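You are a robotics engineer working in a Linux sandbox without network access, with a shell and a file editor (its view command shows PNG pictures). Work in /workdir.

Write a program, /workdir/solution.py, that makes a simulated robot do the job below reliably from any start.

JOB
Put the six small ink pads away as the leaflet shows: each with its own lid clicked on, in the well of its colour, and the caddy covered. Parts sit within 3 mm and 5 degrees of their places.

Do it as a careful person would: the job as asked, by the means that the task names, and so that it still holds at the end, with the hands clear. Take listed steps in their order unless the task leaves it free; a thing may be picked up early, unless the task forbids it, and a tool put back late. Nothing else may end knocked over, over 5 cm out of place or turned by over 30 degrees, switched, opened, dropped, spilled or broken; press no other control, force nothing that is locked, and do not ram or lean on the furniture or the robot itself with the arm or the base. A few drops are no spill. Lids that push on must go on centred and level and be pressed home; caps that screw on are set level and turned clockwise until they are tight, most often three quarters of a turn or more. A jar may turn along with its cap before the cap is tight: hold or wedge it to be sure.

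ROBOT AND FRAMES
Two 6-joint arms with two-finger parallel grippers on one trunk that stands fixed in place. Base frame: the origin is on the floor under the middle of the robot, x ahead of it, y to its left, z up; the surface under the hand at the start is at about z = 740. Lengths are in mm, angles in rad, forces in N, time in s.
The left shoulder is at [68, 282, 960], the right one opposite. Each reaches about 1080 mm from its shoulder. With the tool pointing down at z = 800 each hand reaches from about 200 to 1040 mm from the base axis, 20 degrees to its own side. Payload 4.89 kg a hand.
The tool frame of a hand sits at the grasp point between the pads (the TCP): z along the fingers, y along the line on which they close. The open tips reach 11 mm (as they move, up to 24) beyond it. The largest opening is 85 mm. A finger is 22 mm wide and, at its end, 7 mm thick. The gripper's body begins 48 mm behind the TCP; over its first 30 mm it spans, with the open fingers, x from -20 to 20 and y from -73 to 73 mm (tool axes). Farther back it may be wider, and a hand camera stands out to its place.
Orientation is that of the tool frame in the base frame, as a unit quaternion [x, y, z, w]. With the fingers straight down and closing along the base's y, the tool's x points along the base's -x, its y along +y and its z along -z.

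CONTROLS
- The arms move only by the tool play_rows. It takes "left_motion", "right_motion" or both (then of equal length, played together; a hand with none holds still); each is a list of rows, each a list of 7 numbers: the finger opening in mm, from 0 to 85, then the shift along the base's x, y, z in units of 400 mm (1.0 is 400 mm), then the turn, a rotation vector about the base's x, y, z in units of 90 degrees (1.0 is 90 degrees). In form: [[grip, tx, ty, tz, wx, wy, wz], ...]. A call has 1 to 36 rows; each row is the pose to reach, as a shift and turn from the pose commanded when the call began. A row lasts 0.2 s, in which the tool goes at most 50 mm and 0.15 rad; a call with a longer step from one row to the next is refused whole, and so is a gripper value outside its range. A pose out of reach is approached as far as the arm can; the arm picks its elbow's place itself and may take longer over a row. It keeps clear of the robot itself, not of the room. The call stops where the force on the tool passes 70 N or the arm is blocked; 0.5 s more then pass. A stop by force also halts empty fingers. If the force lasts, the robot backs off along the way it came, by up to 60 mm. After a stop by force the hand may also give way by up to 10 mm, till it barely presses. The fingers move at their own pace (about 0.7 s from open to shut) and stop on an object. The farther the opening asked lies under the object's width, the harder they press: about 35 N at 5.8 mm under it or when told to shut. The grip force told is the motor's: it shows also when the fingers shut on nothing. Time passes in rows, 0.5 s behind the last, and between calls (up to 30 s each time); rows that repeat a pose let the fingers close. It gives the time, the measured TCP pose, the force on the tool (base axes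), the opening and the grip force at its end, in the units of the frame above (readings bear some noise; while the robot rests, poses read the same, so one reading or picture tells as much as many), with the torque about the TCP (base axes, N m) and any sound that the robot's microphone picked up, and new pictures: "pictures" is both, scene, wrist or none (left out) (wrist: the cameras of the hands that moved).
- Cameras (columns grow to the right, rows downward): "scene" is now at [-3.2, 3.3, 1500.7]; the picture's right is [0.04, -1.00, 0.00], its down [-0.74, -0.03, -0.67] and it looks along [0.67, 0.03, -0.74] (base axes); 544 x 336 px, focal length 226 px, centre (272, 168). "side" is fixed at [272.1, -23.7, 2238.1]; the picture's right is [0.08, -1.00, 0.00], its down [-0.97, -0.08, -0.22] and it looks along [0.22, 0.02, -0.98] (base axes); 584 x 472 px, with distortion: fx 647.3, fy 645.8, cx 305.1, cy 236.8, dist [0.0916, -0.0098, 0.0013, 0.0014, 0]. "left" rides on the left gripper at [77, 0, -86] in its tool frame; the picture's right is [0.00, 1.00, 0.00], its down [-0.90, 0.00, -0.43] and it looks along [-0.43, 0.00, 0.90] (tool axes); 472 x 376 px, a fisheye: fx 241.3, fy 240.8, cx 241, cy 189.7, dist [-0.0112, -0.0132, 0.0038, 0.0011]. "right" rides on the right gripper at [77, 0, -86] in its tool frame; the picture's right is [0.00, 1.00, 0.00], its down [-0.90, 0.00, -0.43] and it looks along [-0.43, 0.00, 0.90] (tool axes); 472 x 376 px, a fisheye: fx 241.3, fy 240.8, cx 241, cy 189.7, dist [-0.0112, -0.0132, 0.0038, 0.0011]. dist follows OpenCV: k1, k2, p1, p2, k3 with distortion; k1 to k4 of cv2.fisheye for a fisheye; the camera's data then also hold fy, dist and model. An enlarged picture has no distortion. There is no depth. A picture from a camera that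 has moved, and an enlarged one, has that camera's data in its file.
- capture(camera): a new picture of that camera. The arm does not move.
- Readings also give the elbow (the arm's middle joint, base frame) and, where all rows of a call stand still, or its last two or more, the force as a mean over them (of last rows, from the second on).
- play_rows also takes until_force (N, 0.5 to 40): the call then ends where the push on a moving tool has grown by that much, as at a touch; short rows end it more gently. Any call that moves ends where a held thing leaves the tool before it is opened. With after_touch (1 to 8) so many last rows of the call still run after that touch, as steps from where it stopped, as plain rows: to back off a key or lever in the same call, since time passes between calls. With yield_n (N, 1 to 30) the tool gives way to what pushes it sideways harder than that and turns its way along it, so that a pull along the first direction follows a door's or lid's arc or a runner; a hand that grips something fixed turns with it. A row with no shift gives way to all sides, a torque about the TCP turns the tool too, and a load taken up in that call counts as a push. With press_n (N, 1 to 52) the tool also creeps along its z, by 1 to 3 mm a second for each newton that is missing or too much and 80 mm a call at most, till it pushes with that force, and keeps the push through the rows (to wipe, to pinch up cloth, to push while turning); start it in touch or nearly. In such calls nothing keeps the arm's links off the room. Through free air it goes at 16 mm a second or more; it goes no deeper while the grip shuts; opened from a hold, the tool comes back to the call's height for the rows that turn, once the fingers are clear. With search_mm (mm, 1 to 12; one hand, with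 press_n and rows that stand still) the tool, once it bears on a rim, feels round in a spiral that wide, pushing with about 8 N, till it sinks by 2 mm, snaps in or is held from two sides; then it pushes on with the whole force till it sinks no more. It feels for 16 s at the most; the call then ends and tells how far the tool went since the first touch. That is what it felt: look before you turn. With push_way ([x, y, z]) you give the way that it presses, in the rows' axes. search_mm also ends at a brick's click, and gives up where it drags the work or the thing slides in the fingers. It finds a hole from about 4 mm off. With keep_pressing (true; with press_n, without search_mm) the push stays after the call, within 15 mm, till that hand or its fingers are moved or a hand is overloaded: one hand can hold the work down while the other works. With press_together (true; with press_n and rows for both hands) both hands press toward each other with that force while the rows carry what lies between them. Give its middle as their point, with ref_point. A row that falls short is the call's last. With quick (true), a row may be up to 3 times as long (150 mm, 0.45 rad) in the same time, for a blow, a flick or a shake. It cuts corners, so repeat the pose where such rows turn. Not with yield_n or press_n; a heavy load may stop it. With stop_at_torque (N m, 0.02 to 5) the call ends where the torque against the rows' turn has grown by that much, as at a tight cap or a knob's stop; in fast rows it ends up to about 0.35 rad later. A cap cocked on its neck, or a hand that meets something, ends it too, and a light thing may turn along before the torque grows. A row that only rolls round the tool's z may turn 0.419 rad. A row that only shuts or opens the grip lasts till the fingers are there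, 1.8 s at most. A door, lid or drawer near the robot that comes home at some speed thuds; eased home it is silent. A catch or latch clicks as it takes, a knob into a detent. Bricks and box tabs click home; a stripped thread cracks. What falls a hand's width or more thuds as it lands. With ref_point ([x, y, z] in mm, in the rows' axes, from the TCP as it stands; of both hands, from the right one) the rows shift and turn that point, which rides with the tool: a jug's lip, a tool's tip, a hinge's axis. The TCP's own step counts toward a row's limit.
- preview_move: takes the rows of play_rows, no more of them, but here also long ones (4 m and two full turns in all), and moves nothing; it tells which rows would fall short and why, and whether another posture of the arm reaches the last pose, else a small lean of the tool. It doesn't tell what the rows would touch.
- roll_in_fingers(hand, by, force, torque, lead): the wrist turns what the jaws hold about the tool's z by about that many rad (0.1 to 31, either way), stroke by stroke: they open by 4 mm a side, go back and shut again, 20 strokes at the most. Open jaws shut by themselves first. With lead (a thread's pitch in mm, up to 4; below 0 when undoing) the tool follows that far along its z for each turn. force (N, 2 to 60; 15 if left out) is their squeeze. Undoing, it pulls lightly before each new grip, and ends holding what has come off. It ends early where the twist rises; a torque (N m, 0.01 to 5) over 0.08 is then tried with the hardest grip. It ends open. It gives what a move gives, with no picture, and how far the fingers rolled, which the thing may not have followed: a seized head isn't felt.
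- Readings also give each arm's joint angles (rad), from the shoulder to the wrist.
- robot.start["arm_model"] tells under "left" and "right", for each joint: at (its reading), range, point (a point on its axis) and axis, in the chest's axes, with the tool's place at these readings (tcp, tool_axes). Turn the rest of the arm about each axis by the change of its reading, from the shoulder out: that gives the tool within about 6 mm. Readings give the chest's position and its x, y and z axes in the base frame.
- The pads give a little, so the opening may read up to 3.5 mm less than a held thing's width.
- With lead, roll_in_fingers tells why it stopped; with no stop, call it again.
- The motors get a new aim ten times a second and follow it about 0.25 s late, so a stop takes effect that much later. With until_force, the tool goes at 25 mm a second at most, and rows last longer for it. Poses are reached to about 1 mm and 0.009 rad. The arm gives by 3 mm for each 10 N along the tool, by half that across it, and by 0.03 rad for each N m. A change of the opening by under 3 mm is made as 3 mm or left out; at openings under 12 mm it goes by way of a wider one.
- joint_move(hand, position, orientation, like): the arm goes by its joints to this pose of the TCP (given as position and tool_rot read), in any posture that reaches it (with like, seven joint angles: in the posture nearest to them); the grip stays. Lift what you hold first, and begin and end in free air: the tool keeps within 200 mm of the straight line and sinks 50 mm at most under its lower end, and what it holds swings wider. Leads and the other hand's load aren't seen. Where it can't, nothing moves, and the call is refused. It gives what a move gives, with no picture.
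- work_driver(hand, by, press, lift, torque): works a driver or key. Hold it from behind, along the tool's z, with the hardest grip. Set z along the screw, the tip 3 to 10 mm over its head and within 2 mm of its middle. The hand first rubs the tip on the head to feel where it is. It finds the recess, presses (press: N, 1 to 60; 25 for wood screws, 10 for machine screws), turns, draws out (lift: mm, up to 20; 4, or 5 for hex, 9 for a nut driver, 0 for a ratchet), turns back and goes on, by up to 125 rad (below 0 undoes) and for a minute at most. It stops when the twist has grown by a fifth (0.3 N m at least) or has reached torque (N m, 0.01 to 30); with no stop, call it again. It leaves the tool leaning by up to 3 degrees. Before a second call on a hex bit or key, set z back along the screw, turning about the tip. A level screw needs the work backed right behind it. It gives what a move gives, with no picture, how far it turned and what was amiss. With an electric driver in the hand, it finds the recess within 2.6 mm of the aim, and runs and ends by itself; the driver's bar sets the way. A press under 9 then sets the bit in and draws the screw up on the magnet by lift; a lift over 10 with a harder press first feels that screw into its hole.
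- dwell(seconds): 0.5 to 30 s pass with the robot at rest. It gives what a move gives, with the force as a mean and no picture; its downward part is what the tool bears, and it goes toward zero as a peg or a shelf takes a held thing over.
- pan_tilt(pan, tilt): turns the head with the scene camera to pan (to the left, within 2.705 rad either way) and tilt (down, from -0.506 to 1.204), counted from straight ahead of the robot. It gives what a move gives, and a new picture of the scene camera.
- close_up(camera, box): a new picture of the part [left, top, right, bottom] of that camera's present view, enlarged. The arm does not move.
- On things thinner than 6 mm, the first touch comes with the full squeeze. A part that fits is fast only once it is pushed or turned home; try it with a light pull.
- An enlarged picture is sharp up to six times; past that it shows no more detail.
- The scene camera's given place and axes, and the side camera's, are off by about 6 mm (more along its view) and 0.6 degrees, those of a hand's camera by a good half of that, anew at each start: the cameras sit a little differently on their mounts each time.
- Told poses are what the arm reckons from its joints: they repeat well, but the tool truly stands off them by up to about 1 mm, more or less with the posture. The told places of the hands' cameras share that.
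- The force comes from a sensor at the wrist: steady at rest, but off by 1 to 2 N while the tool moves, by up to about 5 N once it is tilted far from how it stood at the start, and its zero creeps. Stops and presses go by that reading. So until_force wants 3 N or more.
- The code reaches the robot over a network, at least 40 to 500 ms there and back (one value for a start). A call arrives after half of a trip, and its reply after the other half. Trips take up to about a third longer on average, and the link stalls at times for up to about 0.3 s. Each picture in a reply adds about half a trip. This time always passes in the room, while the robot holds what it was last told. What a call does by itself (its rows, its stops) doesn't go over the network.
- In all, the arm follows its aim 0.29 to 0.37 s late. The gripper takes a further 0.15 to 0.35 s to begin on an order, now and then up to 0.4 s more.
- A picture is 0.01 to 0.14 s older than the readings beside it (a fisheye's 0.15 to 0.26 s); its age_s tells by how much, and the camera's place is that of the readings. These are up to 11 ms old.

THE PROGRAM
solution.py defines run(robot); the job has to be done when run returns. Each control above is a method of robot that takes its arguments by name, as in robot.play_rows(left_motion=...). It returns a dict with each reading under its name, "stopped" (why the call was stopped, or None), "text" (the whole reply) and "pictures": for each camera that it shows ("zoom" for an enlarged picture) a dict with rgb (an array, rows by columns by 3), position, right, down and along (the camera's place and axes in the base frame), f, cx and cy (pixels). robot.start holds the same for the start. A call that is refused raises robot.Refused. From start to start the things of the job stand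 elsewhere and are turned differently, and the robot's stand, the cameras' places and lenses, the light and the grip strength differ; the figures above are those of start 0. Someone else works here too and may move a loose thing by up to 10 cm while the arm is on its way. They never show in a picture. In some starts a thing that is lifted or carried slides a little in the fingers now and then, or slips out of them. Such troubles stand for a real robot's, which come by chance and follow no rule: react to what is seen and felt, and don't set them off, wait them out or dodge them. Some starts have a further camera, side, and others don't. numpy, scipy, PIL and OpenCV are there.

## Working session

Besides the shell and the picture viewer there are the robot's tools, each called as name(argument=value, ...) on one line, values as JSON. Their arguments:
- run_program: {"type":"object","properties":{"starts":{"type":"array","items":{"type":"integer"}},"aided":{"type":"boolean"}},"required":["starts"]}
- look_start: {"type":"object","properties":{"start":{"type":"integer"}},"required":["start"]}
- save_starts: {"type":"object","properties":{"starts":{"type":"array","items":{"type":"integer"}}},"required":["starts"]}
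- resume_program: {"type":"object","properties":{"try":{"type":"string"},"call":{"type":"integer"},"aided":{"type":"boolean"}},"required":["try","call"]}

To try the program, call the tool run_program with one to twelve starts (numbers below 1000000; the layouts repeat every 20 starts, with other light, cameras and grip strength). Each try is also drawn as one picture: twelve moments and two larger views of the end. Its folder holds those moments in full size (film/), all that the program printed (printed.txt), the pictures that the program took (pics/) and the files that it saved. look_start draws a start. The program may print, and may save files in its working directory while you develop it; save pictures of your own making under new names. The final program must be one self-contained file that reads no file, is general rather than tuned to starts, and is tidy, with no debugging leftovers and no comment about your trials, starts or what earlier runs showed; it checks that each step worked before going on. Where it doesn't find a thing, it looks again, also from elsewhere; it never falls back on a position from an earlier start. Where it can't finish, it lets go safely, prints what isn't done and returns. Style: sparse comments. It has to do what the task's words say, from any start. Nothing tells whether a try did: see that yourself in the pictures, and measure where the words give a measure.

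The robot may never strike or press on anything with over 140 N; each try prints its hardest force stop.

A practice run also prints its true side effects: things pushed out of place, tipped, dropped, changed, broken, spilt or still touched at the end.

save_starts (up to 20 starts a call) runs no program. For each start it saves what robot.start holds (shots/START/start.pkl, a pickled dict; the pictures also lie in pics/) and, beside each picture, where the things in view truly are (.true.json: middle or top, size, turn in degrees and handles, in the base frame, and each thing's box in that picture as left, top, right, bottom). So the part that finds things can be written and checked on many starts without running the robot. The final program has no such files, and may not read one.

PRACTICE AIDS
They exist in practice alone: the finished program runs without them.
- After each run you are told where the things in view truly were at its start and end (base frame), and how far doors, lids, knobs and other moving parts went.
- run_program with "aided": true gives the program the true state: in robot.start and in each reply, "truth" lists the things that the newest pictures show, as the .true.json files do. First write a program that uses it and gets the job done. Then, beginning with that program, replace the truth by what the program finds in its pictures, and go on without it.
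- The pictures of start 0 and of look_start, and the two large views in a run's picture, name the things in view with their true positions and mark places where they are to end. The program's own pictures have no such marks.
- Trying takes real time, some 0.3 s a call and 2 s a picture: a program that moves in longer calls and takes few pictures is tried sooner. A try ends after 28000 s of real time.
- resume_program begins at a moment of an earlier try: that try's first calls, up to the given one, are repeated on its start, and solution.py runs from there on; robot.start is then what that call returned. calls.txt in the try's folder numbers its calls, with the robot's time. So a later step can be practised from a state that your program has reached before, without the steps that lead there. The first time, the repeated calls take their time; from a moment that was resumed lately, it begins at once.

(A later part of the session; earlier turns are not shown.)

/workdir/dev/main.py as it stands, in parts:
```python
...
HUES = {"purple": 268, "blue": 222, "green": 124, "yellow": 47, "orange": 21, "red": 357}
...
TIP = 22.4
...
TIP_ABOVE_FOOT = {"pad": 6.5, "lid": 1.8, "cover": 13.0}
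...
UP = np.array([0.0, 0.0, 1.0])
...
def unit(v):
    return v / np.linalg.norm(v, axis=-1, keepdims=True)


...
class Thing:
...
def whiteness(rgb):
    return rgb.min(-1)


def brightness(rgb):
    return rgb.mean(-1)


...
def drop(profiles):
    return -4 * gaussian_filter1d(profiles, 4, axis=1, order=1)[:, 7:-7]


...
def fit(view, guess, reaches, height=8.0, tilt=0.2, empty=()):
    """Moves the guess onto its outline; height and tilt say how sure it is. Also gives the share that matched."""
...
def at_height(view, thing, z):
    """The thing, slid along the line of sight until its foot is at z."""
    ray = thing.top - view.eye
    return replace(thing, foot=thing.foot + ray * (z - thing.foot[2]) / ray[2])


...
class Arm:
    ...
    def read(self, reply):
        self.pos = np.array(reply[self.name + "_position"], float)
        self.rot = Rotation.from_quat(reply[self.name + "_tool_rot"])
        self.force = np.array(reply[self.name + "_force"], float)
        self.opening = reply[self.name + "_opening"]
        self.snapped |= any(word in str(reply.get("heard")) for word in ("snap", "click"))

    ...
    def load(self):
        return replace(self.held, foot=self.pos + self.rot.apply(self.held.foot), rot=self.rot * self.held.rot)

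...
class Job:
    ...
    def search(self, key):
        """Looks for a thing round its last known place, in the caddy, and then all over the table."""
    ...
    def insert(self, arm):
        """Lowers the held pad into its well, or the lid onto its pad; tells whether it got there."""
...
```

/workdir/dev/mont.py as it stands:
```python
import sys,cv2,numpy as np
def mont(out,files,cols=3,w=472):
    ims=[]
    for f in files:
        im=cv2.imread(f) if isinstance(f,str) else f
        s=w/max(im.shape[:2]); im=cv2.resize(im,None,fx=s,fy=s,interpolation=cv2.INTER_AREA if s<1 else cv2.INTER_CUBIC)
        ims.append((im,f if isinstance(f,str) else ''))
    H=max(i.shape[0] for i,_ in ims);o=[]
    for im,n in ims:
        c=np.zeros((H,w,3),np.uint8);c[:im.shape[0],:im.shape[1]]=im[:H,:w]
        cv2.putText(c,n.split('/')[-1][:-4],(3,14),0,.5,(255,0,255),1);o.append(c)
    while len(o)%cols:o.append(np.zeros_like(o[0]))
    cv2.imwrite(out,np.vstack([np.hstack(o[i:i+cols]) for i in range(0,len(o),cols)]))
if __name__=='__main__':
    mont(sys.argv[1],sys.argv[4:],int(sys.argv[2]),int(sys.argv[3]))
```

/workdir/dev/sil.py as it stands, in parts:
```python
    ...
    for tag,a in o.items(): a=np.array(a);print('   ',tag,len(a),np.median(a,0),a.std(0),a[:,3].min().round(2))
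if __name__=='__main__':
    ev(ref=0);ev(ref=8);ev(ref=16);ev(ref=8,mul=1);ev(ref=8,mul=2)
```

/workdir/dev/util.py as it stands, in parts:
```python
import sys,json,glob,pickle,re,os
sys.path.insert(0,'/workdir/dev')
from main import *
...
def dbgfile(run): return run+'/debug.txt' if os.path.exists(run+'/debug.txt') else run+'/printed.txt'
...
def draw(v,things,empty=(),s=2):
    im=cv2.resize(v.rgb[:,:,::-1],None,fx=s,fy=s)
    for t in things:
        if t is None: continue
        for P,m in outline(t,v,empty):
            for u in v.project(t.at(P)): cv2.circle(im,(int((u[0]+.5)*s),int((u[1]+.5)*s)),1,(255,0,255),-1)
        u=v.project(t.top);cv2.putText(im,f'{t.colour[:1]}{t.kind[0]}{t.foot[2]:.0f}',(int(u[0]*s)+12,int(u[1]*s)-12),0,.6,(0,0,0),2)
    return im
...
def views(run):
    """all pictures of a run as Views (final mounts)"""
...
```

run_program(starts=[5,7,8,10,17,18], aided=true)

```text
start 5: the program ran to its end; ended at 537 s after 380 calls; force stops 0; side effects: none; picture: runs/015_start5/film.png
truly, at the start (base frame, mm): ink caddy middle [823.0, 96.0, 768.0], turned -90.0 degrees; small ink pad middle [749.0, 373.0, 759.0], turned -7.0 degrees; small ink pad middle [797.0, 274.0, 759.0], turned -97.0 degrees; small ink pad middle [871.0, 532.0, 758.0], turned 131.0 degrees; small ink pad middle [875.0, 276.0, 759.0], turned -90.0 degrees; small ink pad middle [754.0, 489.0, 759.0], turned -19.0 degrees; small ink pad middle [587.0, 444.0, 757.0], turned 85.0 degrees; caddy cover middle [831.0, -179.0, 764.0], turned -90.0 degrees; small ink lid middle [560.0, -243.0, 746.0], turned 118.0 degrees; small ink lid middle [623.0, 291.0, 754.0], turned -114.0 degrees; small ink lid middle [671.0, 98.0, 754.0], turned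 74.0 degrees; small ink lid middle [579.0, -97.0, 751.0], turned 56.0 degrees; small ink lid middle [569.0, -18.0, 746.0], turned -92.0 degrees; small ink lid middle [670.0, -148.0, 754.0], turned -106.0 degrees; brown project board middle [763.0, 97.0, 744.0], turned -90.0 degrees
truly, at the end (base frame, mm): ink caddy middle [823.0, 97.0, 768.0], turned -91.0 degrees; small ink pad middle [856.0, 159.0, 765.0], turned -7.0 degrees; small ink pad middle [855.0, 96.0, 765.0], turned -96.0 degrees; small ink pad middle [854.0, 32.0, 765.0], turned -136.0 degrees; small ink pad middle [790.0, 161.0, 765.0], turned -91.0 degrees; small ink pad middle [790.0, 96.0, 765.0], turned -20.0 degrees; small ink pad middle [790.0, 32.0, 765.0], turned 84.0 degrees; caddy cover middle [822.0, 96.0, 799.0], turned -91.0 degrees; small ink lid middle [856.0, 159.0, 775.0], turned 119.0 degrees; small ink lid middle [855.0, 96.0, 776.0], turned -114.0 degrees; small ink lid middle [854.0, 32.0, 775.0], turned 76.0 degrees; small ink lid middle [790.0, 161.0, 775.0], turned 24.0 degrees; small ink lid middle [790.0, 96.0, 775.0], turned -102.0 degrees; small ink lid middle [790.0, 32.0, 775.0], turned -103.0 degrees; folded teal t-shirt middle [695.0, -482.0, 771.0], turned -89.0 degrees; folded teal t-shirt middle [698.0, -478.0, 750.0], turned -91.0 degrees
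the yellow pad slipped out of the fingers
All pads are put away and the caddy is covered.

start 7: the program ran to its end; ended at 698 s after 372 calls; force stops 0; side effects: none; picture: runs/015_start7/film.png
truly, at the start (base frame, mm): ink caddy middle [720.0, 50.0, 768.0], turned -90.0 degrees; small ink pad middle [797.0, 486.0, 758.0], turned 4.0 degrees; small ink pad middle [628.0, 255.0, 759.0], turned 111.0 degrees; small ink pad middle [756.0, 336.0, 759.0], turned 85.0 degrees; small ink pad middle [718.0, 208.0, 759.0], turned 56.0 degrees; small ink pad middle [724.0, 419.0, 759.0], turned -105.0 degrees; small ink pad middle [478.0, 95.0, 756.0], turned 96.0 degrees; caddy cover middle [749.0, -297.0, 764.0], turned -174.0 degrees; small ink lid middle [493.0, -16.0, 754.0], turned -50.0 degrees; small ink lid middle [528.0, 223.0, 754.0], turned -1.0 degrees; small ink lid middle [549.0, -172.0, 754.0], turned -4.0 degrees; small ink lid middle [556.0, 290.0, 754.0], turned 103.0 degrees; small ink lid middle [521.0, -113.0, 754.0], turned 162.0 degrees; small ink lid middle [450.0, -237.0, 746.0], turned 22.0 degrees; brown project board middle [660.0, 50.0, 744.0], turned -90.0 degrees; folded teal t-shirt middle [595.0, -532.0, 771.0], turned -89.0 degrees
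truly, at the end (base frame, mm): ink caddy middle [711.0, 46.0, 768.0], turned -90.0 degrees; small ink pad middle [744.0, 109.0, 765.0], turned -84.0 degrees; small ink pad middle [744.0, 46.0, 765.0], turned 115.0 degrees; small ink pad middle [744.0, -18.0, 765.0], turned 86.0 degrees; small ink pad middle [679.0, 110.0, 765.0], turned 97.0 degrees; small ink pad middle [678.0, 46.0, 765.0], turned -106.0 degrees; small ink pad middle [678.0, -18.0, 765.0], turned 99.0 degrees; caddy cover middle [711.0, 45.0, 799.0], turned -90.0 degrees; small ink lid middle [744.0, 109.0, 775.0], turned -51.0 degrees; small ink lid middle [744.0, 46.0, 775.0], turned -1.0 degrees; small ink lid middle [744.0, -18.0, 775.0], turned -3.0 degrees; small ink lid middle [679.0, 110.0, 775.0], turned 103.0 degrees; small ink lid middle [678.0, 46.0, 775.0], turned 173.0 degrees; small ink lid middle [678.0, -18.0, 775.0], turned 25.0 degrees; folded teal t-shirt middle [595.0, -532.0, 771.0], turned -89.0 degrees; folded teal t-shirt middle [598.0, -528.0, 750.0], turned -91.0 degrees
All pads are put away and the caddy is covered.

start 8: the program ran to its end; ended at 522 s after 340 calls; force stops 0; side effects: none; picture: runs/015_start8/film.png
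truly, at the start (base frame, mm): ink caddy middle [815.0, -39.0, 768.0], turned -91.0 degrees; small ink pad middle [938.0, 337.0, 757.0], turned 61.0 degrees; small ink pad middle [762.0, 118.0, 759.0], turned -119.0 degrees; small ink pad middle [763.0, 398.0, 758.0], turned 93.0 degrees; small ink pad middle [842.0, 125.0, 759.0], turned 163.0 degrees; small ink pad middle [836.0, 390.0, 759.0], turned 178.0 degrees; small ink pad middle [676.0, 203.0, 759.0], turned -73.0 degrees; caddy cover middle [822.0, -314.0, 764.0], turned -91.0 degrees; small ink lid middle [607.0, -265.0, 754.0], turned -89.0 degrees; small ink lid middle [584.0, -171.0, 754.0], turned -75.0 degrees; small ink lid middle [675.0, -438.0, 754.0], turned 110.0 degrees; small ink lid middle [635.0, 98.0, 754.0], turned -163.0 degrees; small ink lid middle [606.0, -400.0, 754.0], turned -114.0 degrees; small ink lid middle [509.0, 48.0, 746.0], turned -160.0 degrees; brown project board middle [755.0, -38.0, 744.0], turned -91.0 degrees; folded teal t-shirt middle [696.0, -632.0, 771.0], turned -89.0 degrees
truly, at the end (base frame, mm): ink caddy middle [814.0, -40.0, 768.0], turned -90.0 degrees; small ink pad middle [847.0, 24.0, 765.0], turned 62.0 degrees; small ink pad middle [846.0, -40.0, 765.0], turned -67.0 degrees; small ink pad middle [846.0, -103.0, 765.0], turned -177.0 degrees; small ink pad middle [781.0, 25.0, 765.0], turned 163.0 degrees; small ink pad middle [780.0, -40.0, 765.0], turned 180.0 degrees; small ink pad middle [780.0, -104.0, 765.0], turned -72.0 degrees; caddy cover middle [813.0, -40.0, 799.0], turned -90.0 degrees; small ink lid middle [847.0, 24.0, 775.0], turned -88.0 degrees; small ink lid middle [846.0, -40.0, 775.0], turned -75.0 degrees; small ink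 lid middle [846.0, -103.0, 775.0], turned 109.0 degrees; small ink lid middle [781.0, 25.0, 775.0], turned -163.0 degrees; small ink lid middle [780.0, -40.0, 775.0], turned -113.0 degrees; small ink lid middle [780.0, -104.0, 775.0], turned -156.0 degrees; folded teal t-shirt middle [696.0, -632.0, 771.0], turned -89.0 degrees; folded teal t-shirt middle [699.0, -628.0, 750.0], turned -91.0 degrees
All pads are put away and the caddy is covered.

start 10: the program ran to its end; ended at 558 s after 421 calls; force stops 0; side effects: none; picture: runs/015_start10/film.png
truly, at the start (base frame, mm): ink caddy middle [877.0, 16.0, 768.0], turned -91.0 degrees; small ink pad middle [923.0, 303.0, 759.0], turned -180.0 degrees; small ink pad middle [920.0, 224.0, 759.0], turned -113.0 degrees; small ink pad middle [777.0, 280.0, 759.0], turned 130.0 degrees; small ink pad middle [840.0, 169.0, 759.0], turned 123.0 degrees; small ink pad middle [843.0, 380.0, 759.0], turned 154.0 degrees; small ink pad middle [675.0, 273.0, 759.0], turned 57.0 degrees; caddy cover middle [910.0, -316.0, 764.0], turned 164.0 degrees; small ink lid middle [666.0, -188.0, 754.0], turned -125.0 degrees; small ink lid middle [551.0, 5.0, 746.0], turned 60.0 degrees; small ink lid middle [589.0, -118.0, 746.0], turned -28.0 degrees; small ink lid middle [576.0, 119.0, 746.0], turned -39.0 degrees; small ink lid middle [731.0, -354.0, 754.0], turned -70.0 degrees; small ink lid middle [733.0, -176.0, 754.0], turned 117.0 degrees
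truly, at the end (base frame, mm): ink caddy middle [877.0, 17.0, 768.0], turned -91.0 degrees; small ink pad middle [911.0, 80.0, 765.0], turned -180.0 degrees; small ink pad middle [909.0, 17.0, 765.0], turned -114.0 degrees; small ink pad middle [909.0, -47.0, 765.0], turned 91.0 degrees; small ink pad middle [845.0, 81.0, 765.0], turned -177.0 degrees; small ink pad middle [844.0, 17.0, 765.0], turned 153.0 degrees; small ink pad middle [843.0, -47.0, 765.0], turned 56.0 degrees; caddy cover middle [910.0, -316.0, 764.0], turned 164.0 degrees; small ink lid middle [911.0, 80.0, 775.0], turned -125.0 degrees; small ink lid middle [909.0, 17.0, 775.0], turned 75.0 degrees; small ink lid middle [909.0, -47.0, 775.0], turned -28.0 degrees; small ink lid middle [845.0, 81.0, 775.0], turned -70.0 degrees; small ink lid middle [731.0, -354.0, 754.0], turned -70.0 degrees; small ink lid middle [843.0, -47.0, 775.0], turned 147.0 degrees; folded teal t-shirt middle [745.0, -582.0, 771.0], turned -89.0 degrees; folded teal t-shirt middle [748.0, -578.0, 750.0], turned -91.0 degrees
Not done: blue pad, blue lid, cover

start 17: the program ran to its end; ended at 641 s after 350 calls; force stops 0; side effects: none; picture: runs/015_start17/film.png
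truly, at the start (base frame, mm): ink caddy middle [820.0, -100.0, 768.0], turned -90.0 degrees; small ink pad middle [728.0, 326.0, 759.0], turned 74.0 degrees; small ink pad middle [775.0, 93.0, 759.0], turned -114.0 degrees; small ink pad middle [814.0, 307.0, 759.0], turned 29.0 degrees; small ink pad middle [795.0, -251.0, 759.0], turned 91.0 degrees; small ink pad middle [937.0, 318.0, 757.0], turned -90.0 degrees; small ink pad middle [615.0, 71.0, 759.0], turned 1.0 degrees; caddy cover middle [822.0, -410.0, 764.0], turned 93.0 degrees; small ink lid middle [521.0, -64.0, 746.0], turned 82.0 degrees; small ink lid middle [584.0, 140.0, 752.0], turned 50.0 degrees; small ink lid middle [603.0, -237.0, 754.0], turned 122.0 degrees; small ink lid middle [703.0, 100.0, 754.0], turned 54.0 degrees; small ink lid middle [596.0, -352.0, 754.0], turned 53.0 degrees; small ink lid middle [587.0, -128.0, 753.0], turned -175.0 degrees; brown project board middle [760.0, -100.0, 744.0], turned -90.0 degrees
truly, at the end (base frame, mm): ink caddy middle [818.0, -101.0, 768.0], turned -90.0 degrees; small ink pad middle [850.0, -37.0, 765.0], turned 74.0 degrees; small ink pad middle [851.0, -101.0, 765.0], turned -113.0 degrees; small ink pad middle [851.0, -165.0, 765.0], turned 30.0 degrees; small ink pad middle [784.0, -38.0, 765.0], turned 31.0 degrees; small ink pad middle [785.0, -101.0, 765.0], turned -89.0 degrees; small ink pad middle [786.0, -165.0, 765.0], turned 1.0 degrees; caddy cover middle [817.0, -102.0, 799.0], turned 90.0 degrees; small ink lid middle [850.0, -37.0, 775.0], turned 82.0 degrees; small ink lid middle [851.0, -101.0, 775.0], turned 49.0 degrees; small ink lid middle [851.0, -165.0, 775.0], turned 126.0 degrees; small ink lid middle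 [784.0, -38.0, 775.0], turned 54.0 degrees; small ink lid middle [785.0, -101.0, 775.0], turned 53.0 degrees; small ink lid middle [786.0, -165.0, 775.0], turned -175.0 degrees; folded teal t-shirt middle [695.0, -682.0, 771.0], turned -89.0 degrees; folded teal t-shirt middle [698.0, -678.0, 750.0], turned -91.0 degrees
All pads are put away and the caddy is covered.

start 18: the program ran to its end; ended at 888 s after 474 calls; force stops 0; side effects: none; picture: runs/015_start18/film.png
truly, at the start (base frame, mm): ink caddy middle [811.0, -74.0, 768.0], turned 94.0 degrees; small ink pad middle [712.0, 232.0, 759.0], turned -27.0 degrees; small ink pad middle [730.0, 145.0, 759.0], turned 57.0 degrees; small ink pad middle [884.0, 359.0, 759.0], turned -17.0 degrees; small ink pad middle [864.0, 166.0, 759.0], turned 81.0 degrees; small ink pad middle [804.0, 325.0, 759.0], turned -62.0 degrees; small ink pad middle [630.0, 56.0, 759.0], turned -93.0 degrees; caddy cover middle [850.0, -406.0, 764.0], turned -2.0 degrees; small ink lid middle [633.0, -218.0, 754.0], turned 147.0 degrees; small ink lid middle [615.0, 137.0, 754.0], turned -13.0 degrees; small ink lid middle [647.0, -74.0, 754.0], turned -65.0 degrees; small ink lid middle [544.0, 88.0, 746.0], turned -140.0 degrees; small ink lid middle [620.0, -369.0, 754.0], turned 169.0 degrees; small ink lid middle [465.0, -202.0, 746.0], turned -109.0 degrees; brown project board middle [760.0, -50.0, 744.0], turned -90.0 degrees; folded teal t-shirt middle [695.0, -632.0, 771.0], turned -89.0 degrees
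truly, at the end (base frame, mm): ink caddy middle [811.0, -74.0, 768.0], turned 94.0 degrees; small ink pad middle [781.0, -139.0, 765.0], turned -20.0 degrees; small ink pad middle [777.0, -76.0, 765.0], turned 48.0 degrees; small ink pad middle [773.0, -12.0, 765.0], turned -9.0 degrees; small ink pad middle [848.0, -135.0, 765.0], turned 46.0 degrees; small ink pad middle [844.0, -71.0, 765.0], turned -62.0 degrees; small ink pad middle [840.0, -8.0, 765.0], turned -87.0 degrees; caddy cover middle [850.0, -406.0, 764.0], turned -2.0 degrees; small ink lid middle [781.0, -139.0, 775.0], turned 156.0 degrees; small ink lid middle [777.0, -76.0, 775.0], turned 27.0 degrees; small ink lid middle [660.0, -74.0, 754.0], turned -65.0 degrees; small ink lid middle [848.0, -135.0, 775.0], turned -133.0 degrees; small ink lid middle [844.0, -71.0, 775.0], turned 170.0 degrees; small ink lid middle [840.0, -8.0, 775.0], turned -104.0 degrees; folded teal t-shirt middle [695.0, -632.0, 771.0], turned -89.0 degrees; folded teal t-shirt middle [698.0, -628.0, 750.0], turned -91.0 degrees
yellow pad: it isn't to be seen
yellow pad: it isn't to be seen
Not done: yellow pad, yellow lid, cover
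```

```bash
cd /workdir && dev/brief.sh runs/015*
```

```text
== runs/015_start10
ready: [#0 caddy [876.2 21. 754. ] -1.2 -> [877.1 20.4 753. ] -0.77 share 0.95] lz754.4/0.90 rz754.7/0.93....c.3..c.2c.4c1.0.....mmmmmmmmmmmm | pP: s T0.2l s | bP: s T0.4l s4 | bP: s5 slid2/5.1 T-0.2l s5 | bP: s4 slid1/4.9 T-0.2l s5 | bP: s4 slid2/4.9 T0.2l s5 | bP: s4 slid2/4.6 T-0.0l s5 | bP: s5 slid2/5.3 T-0.1l s5 | bP: s4 slid2/4.7 T-0.1l s4 | bP: s5 slid2/5.0 T-0.2l s4 | bP: s5 slid2/5.0 T-0.3l s5 | gP: s T0.4l s | yP: s T-0.7l-40 s | oP:..... s T-0.6l s | rP: s T0.0l s | pL: s T2.9l T2.8l T2.8l T4.5l T2.7l T2.9l T2.0l30 P22T s | gL: s T2.9l T2.9l T3.0l T2.6l P22T s | yL: s T1.2r P24F s P30T s | oL: s T1.9r15 P20T s | rL: s T1.7l P12T s
Not done: blue pad, blue lid, cover
== runs/015_start17
ready: [#0 caddy [824.1 -99. 754. ] 0.2 -> [824.9 -99.9 752.9] 0.16 share 0.88] lz755.6/0.91 rz754.6/0.92........c.8.....mmmmmmmmmmmmm | pP: s T0.2l s | bP: s22 [set down blue pad at [ 672. -100.2 749.1]] | bP: s T0.4l s | gP: s T-0.6r s | yP: s [set down yellow pad at [671.2 -99.6 749.3]] | yP: [#42 no yellow pad]. s T-0.7r s | oP: s T-0.8r s | rP: s T0.3l s | pL: s23 T2.4l P14T s | bL: s [no target] [#59 caddy [817.4 -99.7 755.1] -0.2 -> [820.2 -99.9 754.3] -0.18 share 0.91] [no target] [#61 caddy [818.2 -99.7 755.1] -0.1 -> [820.2 -99.9 754.6] -0.17 share 0.94] [no target] [set down blue lid at [670.5 -99.9 748.6]] | bP: s5 s | bL: s T2.3r P14T s | gL: s T2.0r P17T s | yL: s T0.9r P21F s P22T s | oL: s19 T1.8r P13T s | rL: s T1.4r P16T s | C: [#81 caddy [819.6 -99.3 755.1] 0.1 -> [820.2 -99.8 754.4] -0.14 share 1.00] [#83 saw cover at [ 822.4 -409.4 748.1] tilt 0.3 yaw 3.01 share 1.00 likeness 0.95] [#84 in hand [0.18 0.72 0.97] yaw 0.05 tilt 0.7 share 0.88] [dipped 0.8 force [-0.6 -0.8 -1.9]]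 [drawn force [ 3.1 -3.5 -1.7]] [flat force [0.4 0.8 1.9]] [touch [-1.8 2.17 2.1 ] True force [ 0.7 -0.7 0.7]] [#85 caddy [819.4 -99. 755.1] 0.4 -> [819.3 -99.6 755.7] 0.19 share 1.00] [#86 in hand [-0.87 -0.1 -0.49] yaw 0.45 tilt 1.1 share 0.86] [dipped 1.8 force [-0.5 -0.5 -0.3]] [drawn force [ 2.2 3.3 -0.7]] [flat force [ 1.4 1.1 -0.4]] [touch [-1.82 -0.65 -0.73] True force [0.6 1.9 0.4]] [#87 saw cover at [ 817.8 -102.1 782.7] tilt 0.4 yaw 0.18 share 1.00 likeness 1.00] [cover off [ 0.4 -1.7 -1.4] tilt 0.0]
All pads are put away and the caddy is covered.
== runs/015_start18
ready: [#0 caddy [813. -75.2 754. ] -176.3 -> [811.7 -73.7 756.3] -176.43 share 0.92] lz754./0.90 rz755./0.91...........c.6.......mmmmmmmmmmmm | pP: s T-0.2l5 s | bP: s T0.0l s | gP: s T0.4l-35 s | yP: s T-0.6l5 s | oP: s T-1.1l s | rP: s T-0.3l5 s | pL: [#59 no purple lid]. s T1.5l P19F s P26T s | bL: s T1.7r P18T s | gL: s T1.6r5 P21F s P22T s | yL: s T0.7r5 P20F [#77 no yellow lid] | yL: [#78 no yellow lid]. s [no target] [#91 caddy [809.5 -73.9 754.5] -176.8 -> [811.4 -73.6 755.2] -176.65 share 0.83] [no target] [#93 caddy [811. -73.2 754.5] -177.6 -> [811.3 -73.5 754.8] -176.66 share 0.91] [no target] [set down yellow lid at [661.4 -73.1 749.2]] | yP: [#95 no yellow pad]... | yP: | oL: s T1.5r P27T s | rL: s T1.3r5 P20F s P22T s
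yellow pad: it isn't to be seen
yellow pad: it isn't to be seen
Not done: yellow pad, yellow lid, cover
== runs/015_start5
ready: [#0 caddy [820.8 95.8 754. ] 0.2 -> [821.8 96.1 751.8] -0.46 share 0.92] lz753.9/0.89 rz755.1/0.89.......c1.0....mmmmmmmmmmmm | pP: s20 T0.9l s | bP: s T0.5l s | gP: s T5.0l T0.6l s | yP:.................. s23 [dropped near [854. 31. 799.] opening 30.5].... | yP: s | oP: s T-0.1l s | rP: s T-0.2l s | pL: s T1.6l P25F s P30T s | bL: s T2.3l P25T s | gL: s14 T2.6l-30 T2.5l-30 P19T s | yL: s s T1.5l P21T s | oL: s T5.9l T5.9l T5.7l slid4/2.1 T1.4l P25F s P2T s | rL: s slid3/2.2 T1.7l P16T s | C: [#123 caddy [823.5 95.1 754.5] -0.7 -> [823.7 95.4 755.3] -0.46 share 1.00] [#125 saw cover at [ 831.4 -179.2 748.2] tilt 0.2 yaw -0.46 share 1.00 likeness 1.00] [#126 in hand [0.16 1.09 0.75] yaw 0.05 tilt 0.9 share 0.92] [dipped 0.9 force [1.6 0.7 0. ]] [drawn force [ 6. -0.5 -0.6]] [flat force [4.6 1.8 0.6]] [touch [-1.47 2.33 0.67] True force [ 1.3 1.1 -1.2]] [#127 saw cover at [822.1 96. 783.2] tilt 0.4 yaw -0.46 share 1.00 likeness 1.00] [cover off [-0.1 -2. -0.1] tilt 0.0]
the yellow pad slipped out of the fingers
All pads are put away and the caddy is covered.
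== runs/015_start7
ready: [#0 caddy [717.7 48.8 754. ] 0.3 -> [718.7 48.6 750.6] 0.11 share 0.96] lz752.9/0.90 rz754.4/0.88.......c.9.........mmmmmmmmmmmmm | pP: s17 T1.0l s | bP: s T0.4l s | gP: s T1.2l s | yP: s T0.1l s | oP: s T1.0l s | rP: s22 T1.6l s | pL: s T1.8l P26T s | bL: s T2.0l P14T s | gL: s T2.0l P14T s | yL: s T1.4l P20T s | oL: s T1.9l P19T s | rL: s T1.4l P18T s | C: [#74 caddy [719.7 49.2 753.7] -0.5 -> [719.7 48.5 754.5] -0.35 share 0.99] [#76 saw cover at [ 748.2 -297.5 747.6] tilt 0.3 yaw -84.18 share 1.00 likeness 0.99] [#77 in hand [-0.76 2.83 0.13] yaw 0.08 tilt 1.2 share 0.86] [dipped 0.4 force [-0.5 0.3 -1.3]] [drawn force [ 1.6 -1. -0.1]] [flat force [0.6 2.3 7.6]] [touch [-1.42 3.3 4.2 ] True force [0.7 1.9 0.3]] [#78 caddy [717.7 49.6 753.7] -0.6 -> [718.6 49. 752.9] -0.25 share 1.00] [#79 in hand [0.08 0.03 0.07] yaw -0.51 tilt 1.0 share 0.85] [dipped 3.5 force [ 0.2 0.3 -0.8]] [drawn force [2.1 5.3 0.4]] [flat force [0. 6. 3.]] [touch [-1.87 -1.42 1.49] True force [ 0.4 3.5 -1.5]] [#80 saw cover at [717.1 42.6 782.7] tilt 0.4 yaw -0.22 share 1.00 likeness 1.00] [cover off [ 0.4 -4.8 0.1] tilt 0.0] | C: [#81 saw cover at [717.6 42.9 782.3] tilt 0.1 yaw -0.24 share 1.00 likeness 1.00] [#82 in hand [-1.04 1.09 0.65] yaw -0.07 tilt 0.5 share 0.86] [dipped 1.0 force [-0.4 0.1 -0.1]] [drawn force [ 1.8 -3.3 0. ]] [flat force [1.8 0.7 6.1]] [touch [-2.16 2.36 4.35] True force [3.3 1.1 0.5]] [#83 caddy [712.9 48.5 753.7] -0.4 -> [713.7 48. 753. ] 0.03 share 1.00] [#84 in hand [ 0.67 -1.16 -3.65] yaw 0.02 tilt 1.6 share 0.88] [dipped 1.5 force [-0.6 1.1 0.6]] [drawn force [ 2.6 2.9 -0.9]] [flat force [1.3 0.7 3.3]] [touch [-1.76 -1.85 3.48] True force [ 2.7 1.4 -0.9]] [#85 caddy [710.8 46.8 753.7] -0.6 -> [711.5 46.6 752.9] -0.16 share 1.00] [#86 in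 hand [-1.64 1.43 -3.15] yaw -0.15 tilt 1.1 share 0.94] [dipped 0.8 force [-0.5 0.7 -0.8]] [drawn force [ 2.4 -1.1 -0.6]] [flat force [1.2 1.6 3.5]] [touch [-1.13 3. 2.76] True force [1.5 0.4 0.5]] [#87 caddy [710.8 46.8 753.7] -0.1 -> [711.4 46.5 753. ] -0.13 share 0.99] [set down cover at [ 711.4 -228.8 747.5]] | C: [#88 caddy [712.5 46.5 753.7] -0.4 -> [712.3 45.9 754.4] -0.11 share 0.99] [#90 saw cover at [ 712.3 -230.9 747.4] tilt 0.3 yaw -0.58 share 1.00 likeness 1.00] [#91 in hand [-0.61 1.39 0.22] yaw 0.02 tilt 0.4 share 0.88] [dipped 1.0 force [-1.2 0.4 -1. ]] [drawn force [ 1.5 -1.1 -0.7]] [flat force [3.4 1.4 1.1]] [touch [-1.46 1.97 2.41] True force [0.1 0.3 1. ]] [#92 caddy [710.6 46.8 753.7] -0.2 -> [711.1 46.6 753.1] -0.13 share 1.00] [#93 in hand [-0.97 -1.1 0.33] yaw -0.09 tilt 1.2 share 0.87] [dipped 1.5 force [-1.1 1.3 1.2]] [drawn force [1.8 4.3 0. ]] [flat force [-0.9 1.8 -0.4]] [touch [-1.48 -1.62 0.57] True force [-0.5 0.8 0.4]] [#94 saw cover at [710.5 43.6 782.3] tilt 0.4 yaw -0.24 share 1.00 likeness 1.00] [cover off [ 0.9 -1.2 -0.2] tilt 0.0]
All pads are put away and the caddy is covered.
== runs/015_start8
ready: [#0 caddy [815.2 -43. 754. ] -0.7 -> [816.5 -43.6 752.8] -0.51 share 0.92] lz753.8/0.90 rz753.8/0.91...........c1.0.....mmmmmmmmmmmmm | pP: s T0.8l s | bP: s T0.3l s | gP: s T0.5l s | yP: s23 T0.5l s | oP: s T0.1l s | rP: s19 [set down red pad at [665.1 -39.1 747.3]] | rP: s T0.6l s | pL: s T1.6l P27T s | bL: s shut30.1 | bL: [#56 no blue lid]. s T1.1r P15T s | gL: s T1.2r P20T s | yL: s T1.0r P25F s P27T s | oL: s T1.2r P18T s | rL: s T1.2r P24F s P25T s | C: [#76 caddy [813.7 -39.3 753.8] -0.6 -> [814.5 -39.2 753.4] -0.63 share 1.00] [#78 saw cover at [ 821.7 -313.9 746.9] tilt 0.4 yaw -0.69 share 1.00 likeness 1.00] [#79 in hand [0.12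 2.14 0.9 ] yaw 0.01 tilt 1.1 share 0.91] [dipped 0.7 force [ 1.2 0.2 -1. ]] [drawn force [ 3.4 -1.7 -0.6]] [flat force [0.5 2.6 5.7]] [touch [-1.23 1.98 2.77] True force [ 1.4 -0.2 -0.4]] [#80 caddy [813.4 -39.1 753.8] -0.5 -> [813.9 -39.2 753.8] -0.50 share 1.00] [#81 in hand [-0.98 -2.8 -0.28] yaw 0.11 tilt 1.2 share 0.87] [dipped 1.1 force [1.5 0.6 0.7]] [drawn force [ 3.1 3.1 -0.5]] [flat force [ 1.6 1.8 -0.3]] [touch [-1.72 -1.59 -0.28] True force [0.3 0.6 0.3]] [#82 saw cover at [812.6 -41.4 781.9] tilt 0.6 yaw -0.44 share 1.00 likeness 1.00] [cover off [ 0.6 -0.3 -0.8] tilt 0.0]
All pads are put away and the caddy is covered.
```

```bash
cd /workdir && grep -A7 -m1 "^blue pad" runs/015_start10/debug.txt; grep -A9 -m1 "^purple lid" runs/015_start10/debug.txt;  grep -A26 -m1 "^yellow lid" runs/015_start18/debug.txt | cut -c1-150; grep -A4 -m1 "^blue lid" runs/015_start17/debug.txt
```

```text
blue pad
   [39]   saw blue pad at [843.9 380.4 748. ] tilt 0.4 hue 222
   shut 39.6
   [40]   in hand [ 0.26  1.02 -0.4 ] tilt 0.4 -> [-0.09  1.03 -0.17]
   target off [-0.08 -0.27 -0.38]
   touch [ 0.01 -0.28  0.42] for [0. 0.] yaw 0 left True
   [41]   saw blue pad at [845.2  16.  752.1] tilt 4.4 hue 222
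blue pad
purple lid
   [91]   saw purple lid at [ 734.3 -175.3  748.1] tilt 0.3 hue 284
   shut 40.0
   [92]   in hand [0.22 0.37 0.14] tilt 0.3 -> [-0.05  0.38  0.31]
   target off [ 0.44 -0.81 -1.13]
   touch [ 0.06 -0.31  2.94] for [0. 0.] yaw 0 left True
   touch [-0.54 -0.01  2.84] for [-0.5   0.25] yaw 0 left True
   touch [0.56 0.29 2.84] for [0.75 0.25] yaw 0 left True
   [93]   in hand [ 0.36  0.25 -0.15] tilt 0.1 -> [ 0.17  0.3  -0.01]
   target off [ 0.37  0.25 -0.98]
yellow lid
   [75]   saw yellow lid at [616.3 137.9 748.7] tilt 0.2 hue 36
   shut 40.0
   [76]   target off [-1.67 -0.78  0.84]
   touch [0.23 0.22 0.66] for [0. 0.] yaw 5 right True
   pressed [ 0.6  0.2 19.9] sank -6.6 snapped False
   [77]   no yellow lid
yellow lid
   [78]   no yellow lid
   [79]   [80]   [81]   [82]   [83]   [84]   [85]   sighted yellow lid [647.2 -72.2 747.6] tilt 1 from 216
   [86]   [87]   [88]   saw yellow lid at [648.5 -73.2 749.1] tilt 0.2 hue 60
   shut 40.0
   [89]   in hand [-0.65  0.12  0.68] tilt 0.2 -> [-0.85  0.05  0.82]
   no target
   [90]   [91]   caddy [809.5 -73.9 754.5] -176.8 -> [811.4 -73.6 755.2] -176.65 share 0.83
   [92]   in hand [ 0.36  0.17 -0.42] tilt 0.3 -> [ 0.02  0.1  -0.19]
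   no target
   [93]   caddy [811.  -73.2 754.5] -177.6 -> [811.3 -73.5 754.8] -176.66 share 0.91
   [94]   in hand [ 0.26  0.13 -0.02] tilt 0.4 -> [0.13 0.03 0.08]
   no target
   set down yellow lid at [661.4 -73.1 749.2]
yellow pad
   [95]   no yellow pad
   [96]   [97]   sighted orange lid [775.  -11.1 770.3] tilt 0 from 234
   [98]   [99]   [100]   [101]   [102]   [103]   [104]   [105]   [106]   sighted orange lid [774.7 -11.6 770.8] tilt 1 from 259
   sighted orange pad [777.7 -75.2 754.5] tilt 1 from 259
   [107]   [108]   [109]   [110]   [111]   [112]   [113]   [114]   [115]   [116]   [117]   [118]   [119]   [120]   [121]   [122]   [123]   [124]   [12
blue lid
   [57]   saw blue lid at [ 597.1 -351.5  748.4] tilt 0.2 hue 221
   shut 40.0
   [58]   in hand [0.66 0.41 0.23] tilt 0.2 -> [0.85 0.4  0.1 ]
   no target
```

```bash
cd /workdir && python - <<'E'
import sys; sys.path.insert(0,'dev')
from util import *
A,B,C=views('runs/015_start10'),views('runs/015_start18'),views('runs/015_start17')
t=Thing('pad','blue',np.array([844,16.5,754.]));p=Thing('pad','purple',np.array([843.5,-47,754.]));q=Thing('pad','blue',np.array([786.5,-100,754.]))
ims=[draw(A[41],[fit(A[41],t,(3,1.5,.8,.5))[0]]),draw(A[92],[fit(A[92],p,(3,1.5,.8,.5),tilt=1e-4)[0]]),draw(C[58],[fit(C[58],q,(3,1.5,.8,.5),tilt=1e-4)[0]]),draw(B[75],[]),draw(B[76],[]),draw(B[77],[])]
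print(fit(C[58],q,(3,1.5,.8,.5),tilt=1e-4))
mont('/tmp/m.png',ims,3,600)
E
```

```text
(Thing(kind='pad', colour='blue', foot=array([787.82, -98.93, 754.37]), rot=Rotation.from_matrix(array([[ 1.,  0.,  0.],
                            [-0.,  1.,  0.],
                            [-0., -0.,  1.]]))), np.float64(0.975))
```

View /tmp/m.png

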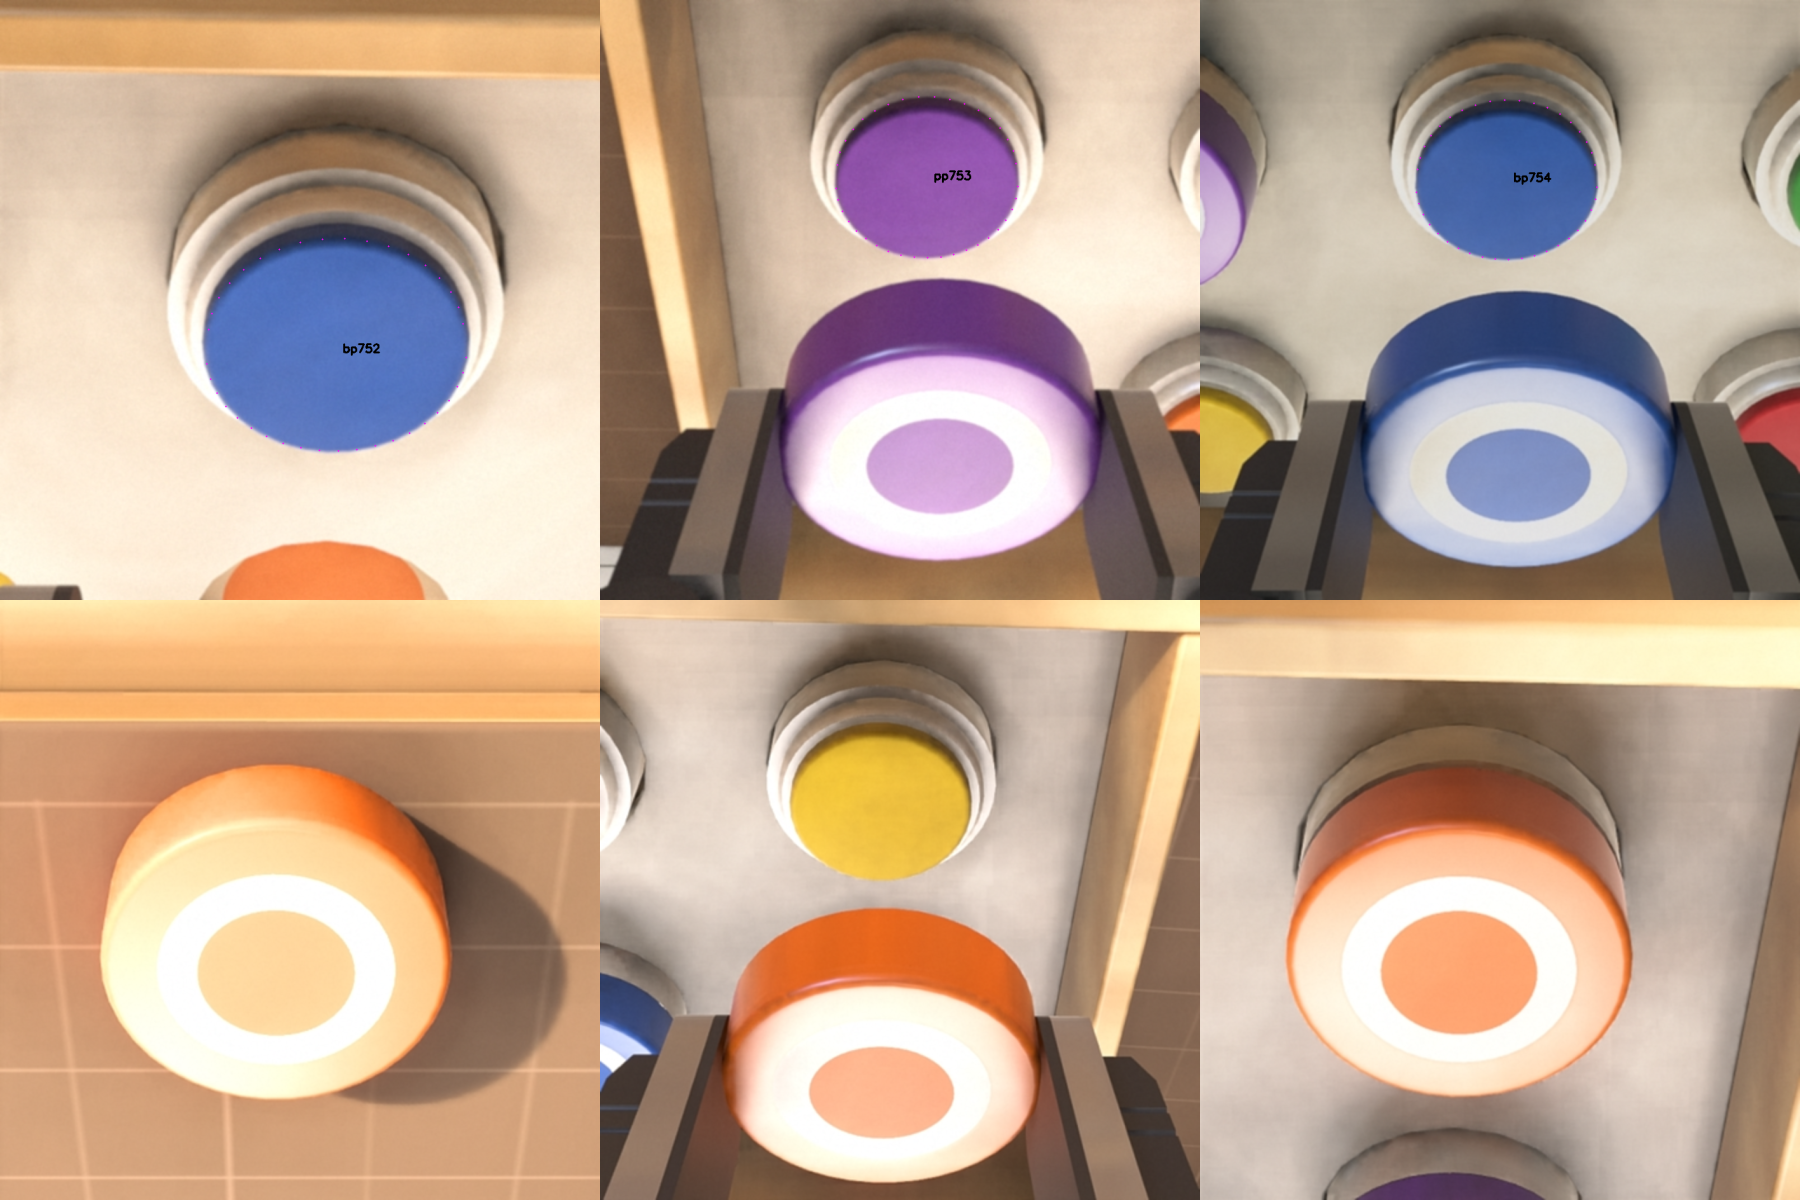

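```bash
cd /workdir
cat > dev/mkset.py <<'E'
"""builds /tmp/set.pkl: (run,n,arm,tag,thing expected) for level pads and lids"""
import sys; sys.path.insert(0,'/workdir/dev')
from util import *
import main
out=[]
for R in sorted(sum((glob.glob(a) for a in sys.argv[1:]),[])):
    txt=open(dbgfile(R)).read()
    if 'mount' not in txt: continue
    V=views(R);kind=col=None;last=None;seen=Counter()
    for l in txt.split('\n'):
        r=re.match(r'(\w*) (pad|lid|cover)$',l)
        if r: kind,col=r[2],r[1]
        r=re.search(r'\[(\d+)\]\s+saw (\w+) (pad|lid) at \[(.*?)\] tilt (\S+)',l)
        if r:
            n=int(r[1]);p=np.array(r[4].split(),float);last=(Thing(r[3],r[2],p),n,float(r[5]))
            z=min((740,748,754 if r[3]=='pad' else 769),key=lambda z:abs(z-p[2]))
            if float(r[5])<7 and abs(z-p[2])<3.5:
                tag='hover' if z<750 else 'seated';seen[tag,kind,col]+=1
                if seen[tag,kind,col]<3: out.append((R,n,V.log[n]['arm'],tag,at_height(V[n],last[0],z)))
        r=re.search(r'\[(\d+)\]\s+(in hand|target off|no target)',l)
        if r and kind in('pad','lid'):
            n=int(r[1]);v=V[n];L=V.log[n];rot=Rotation.from_quat(L['quat']);seen['h',kind,col]+=1
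            if seen['h',kind,col]>2: continue
            foot=L['pos']+rot.apply([4,0,TIP])-UP*(TIP_ABOVE_FOOT[kind]+7*np.sin(np.radians(15)))
            t=fit(v,Thing(kind,col,foot),(3,1.5,.8,.5),tilt=1e-4)
            if t[1]>.5 and np.linalg.norm(t[0].foot-foot)<5: out.append((R,n,L['arm'],'held',at_height(v,t[0],foot[2])))
            if kind=='lid':
                t=fit(v,Thing('pad',col,np.r_[foot[:2],754]),(3,1.5,.8,.5),tilt=1e-4)
                if t[1]>.5 and abs(t[0].foot[2]-754)<5: out.append((R,n,L['arm'],'target',at_height(v,t[0],754)))
pickle.dump(out,open('/tmp/set.pkl','wb'));print(len(out),Counter((o[3],o[4].kind) for o in out))
E
time python dev/mkset.py 'runs/013*' 'runs/014*' 'runs/015*'
cat > dev/evset.py <<'E'
import sys; sys.path.insert(0,'/workdir/dev')
from util import *
import main
S=pickle.load(open('/tmp/set.pkl','rb'));VV={R:views(R) for R in {s[0] for s in S}}
S=[(R,n,a,tag,t,VV[R][n]) for R,n,a,tag,t in S]
def ev(kind='pad',name='',show=True):
    o={};rng=np.random.default_rng(0);rows=[]
    for R,n,a,tag,t0,v in S:
        if t0.kind!=kind: continue
        g=replace(t0,foot=t0.foot+rng.normal(0,.8,3))
        t,s=fit(v,g,(3,1.5,.8,.5));u,s2=fit(v,g,(3,1.5,.8,.5),tilt=1e-4)
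        w=unit((u.top-v.eye)*[1,1,0])
        rows.append((R,a,tag,n,t0.colour,(t.axis-t0.axis)@w*57,u.foot[2]-t0.foot[2],s))
    base={}
    for r in rows: base.setdefault(r[:2],[]).append(r[6])
    print(name)
    for tag in ('hover','seated','target','held'):
        a=np.array([[r[5],r[6]-np.median(base[r[:2]]),r[6],r[7]] for r in rows if r[2]==tag])
        if len(a): print(f'  {tag:7}{len(a):4} tilt {a[:,0].mean():.2f}+-{a[:,0].std():.2f} dz {a[:,1].mean():.2f}+-{a[:,1].std():.2f} max {abs(a[:,1]).max():.1f} abs {a[:,2].mean():.2f} share {a[:,3].mean():.2f} min {a[:,3].min():.2f}')
    if show: print('  bad:',[(r[0][5:],r[3],r[2],r[4],round(r[5],1),round(r[6]-np.median(base[r[:2]]),1)) for r in rows if (abs(r[5])>1.5 or abs(r[6]-np.median(base[r[:2]]))>1.2) and r[2]!='held'][:14])
if __name__=='__main__': ev();ev('lid')
E
time python dev/evset.py | sed 's/np.float64//g'
```

```text
548 Counter({('seated', 'lid'): 89, ('seated', 'pad'): 82, ('held', 'pad'): 80, ('hover', 'pad'): 79, ('held', 'lid'): 75, ('target', 'pad'): 74, ('hover', 'lid'): 69})

  hover    79 tilt -0.03+-0.30 dz 0.17+-0.23 max 0.9 abs 0.06 share 0.99 min 0.90
  seated   82 tilt 0.37+-0.88 dz -0.35+-1.58 max 7.4 abs -0.50 share 0.99 min 0.85
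  target   74 tilt 0.64+-1.38 dz -0.12+-0.31 max 1.0 abs -0.13 share 0.98 min 0.82
  held     80 tilt -0.05+-0.37 dz -0.33+-0.68 max 1.9 abs -0.49 share 0.97 min 0.85
  bad: [('013_start0', 51, 'target', 'purple', (5.2), (-0.8)), ('013_start0', 55, 'target', 'blue', (5.1), (-0.8)), ('013_start2', 34, 'seated', 'blue', (0.1), (-5.6)), ('013_start2', 36, 'seated', 'blue', (0.2), (-5.7)), ('015_start10', 41, 'seated', 'blue', (4.6), (-7.1)), ('015_start10', 42, 'seated', 'blue', (4.8), (-6.3)), ('015_start17', 55, 'target', 'purple', (5.2), (-0.3)), ('015_start17', 58, 'target', 'blue', (5.3), (0.1)), ('015_start17', 60, 'target', 'blue', (5.4), (-0.5)), ('015_start17', 63, 'seated', 'blue', (4.9), (-7.4)), ('015_start5', 102, 'target', 'purple', (5.1), (-1.0))]

  hover    69 tilt 0.06+-0.11 dz -0.13+-0.23 max 0.6 abs -0.44 share 1.00 min 0.94
  seated   89 tilt 0.06+-0.09 dz 0.27+-0.57 max 1.8 abs 0.02 share 1.00 min 1.00
  held     75 tilt -0.07+-0.33 dz 0.12+-0.69 max 3.1 abs -0.12 share 0.97 min 0.60
  bad: [('014_start1', 63, 'seated', 'purple', (0.2), (1.8)), ('014_start1', 84, 'seated', 'red', (0.2), (1.5)), ('014_start2', 55, 'seated', 'green', (0.0), (1.5)), ('015_start10', 102, 'seated', 'yellow', (0.1), (1.4)), ('015_start17', 73, 'seated', 'yellow', (0.2), (1.3)), ('015_start18', 66, 'seated', 'purple', (-0.1), (1.5)), ('015_start5', 103, 'seated', 'purple', (-0.0), (1.5)), ('015_start5', 118, 'seated', 'orange', (-0.0), (1.4))]
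real	0m9.727s
user	0m9.415s
sys	0m0.164s

real	0m29.624s
user	0m29.423s
sys	0m0.396s
```

```bash
cd /workdir && cat > /tmp/t6.py <<'E'
import sys; sys.path.insert(0,'dev')
from evset import *
def mk(k,c,mode=0):
    def end_of(colour, profiles):
        light = profiles ** 2.2
        light = 150 * light / (light.mean((1, 2), keepdims=True) + 300)
        if colour in HUES:
            tint = profiles @ np.cos(np.radians(HUES[colour] - np.array([0, 120, 240])))
            fall = drop(800 * tint / (profiles.sum(-1) + 20))
            w=drop(np.log(whiteness(profiles)+c))
            fall = fall - k*w
            nearness = np.exp(-((np.arange(fall.shape[1]) - fall.argmax(1)[:, None]) / 11) ** 2)
            place = (np.linalg.norm(drop(light), axis=-1) * nearness).argmax(1)
        else:
            fall = drop(whiteness(light) if colour == "white" else brightness(light))
            place = fall.argmax(1)
        return place + 7, (fall.max(1) > 2.5) & (fall.argmax(1) > 0) & (fall.argmax(1) < fall.shape[1] - 1)
    return end_of
for k,c in ((100,20),(200,20),(400,20)):
    main.end_of=mk(k,c);ev(name=(k,c))
E
time python /tmp/t6.py | sed 's/np.float64//g'
```

```text
(100, 20)
  hover    79 tilt 0.19+-0.21 dz 0.11+-0.19 max 0.6 abs -0.01 share 0.99 min 0.92
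  seated   82 tilt 0.42+-0.53 dz -0.05+-0.90 max 5.7 abs -0.19 share 1.00 min 0.85
  target   74 tilt 0.45+-0.20 dz -0.07+-0.21 max 0.7 abs -0.04 share 1.00 min 0.93
  held     80 tilt 0.08+-0.47 dz -0.30+-1.17 max 8.3 abs -0.45 share 0.96 min 0.68
  bad: [('013_start2', 34, 'seated', 'blue', (0.4), (-5.6)), ('013_start2', 36, 'seated', 'blue', (0.3), (-5.7)), ('015_start10', 42, 'seated', 'blue', (4.8), (0.2))]
(200, 20)
  hover    79 tilt 0.25+-0.18 dz 0.08+-0.19 max 0.5 abs -0.03 share 0.99 min 0.93
  seated   82 tilt 0.41+-0.18 dz -0.04+-0.91 max 5.8 abs -0.17 share 1.00 min 0.95
  target   74 tilt 0.52+-0.19 dz -0.05+-0.19 max 0.6 abs -0.00 share 1.00 min 0.95
  held     80 tilt 0.16+-0.41 dz -0.21+-1.66 max 10.0 abs -0.35 share 0.95 min 0.57
  bad: [('013_start2', 34, 'seated', 'blue', (0.5), (-5.6)), ('013_start2', 36, 'seated', 'blue', (0.5), (-5.8))]
(400, 20)
  hover    79 tilt 0.32+-0.20 dz 0.06+-0.19 max 0.5 abs -0.05 share 0.99 min 0.90
  seated   82 tilt 0.45+-0.18 dz -0.02+-0.91 max 5.7 abs -0.16 share 1.00 min 0.93
  target   74 tilt 0.57+-0.18 dz -0.03+-0.18 max 0.5 abs 0.01 share 1.00 min 0.95
  held     80 tilt 0.10+-0.68 dz -0.24+-1.56 max 8.7 abs -0.39 share 0.94 min 0.57
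  bad: [('013_start2', 34, 'seated', 'blue', (0.6), (-5.6)), ('013_start2', 36, 'seated', 'blue', (0.5), (-5.7))]
real	0m44.754s
user	0m44.541s
sys	0m0.400s
```

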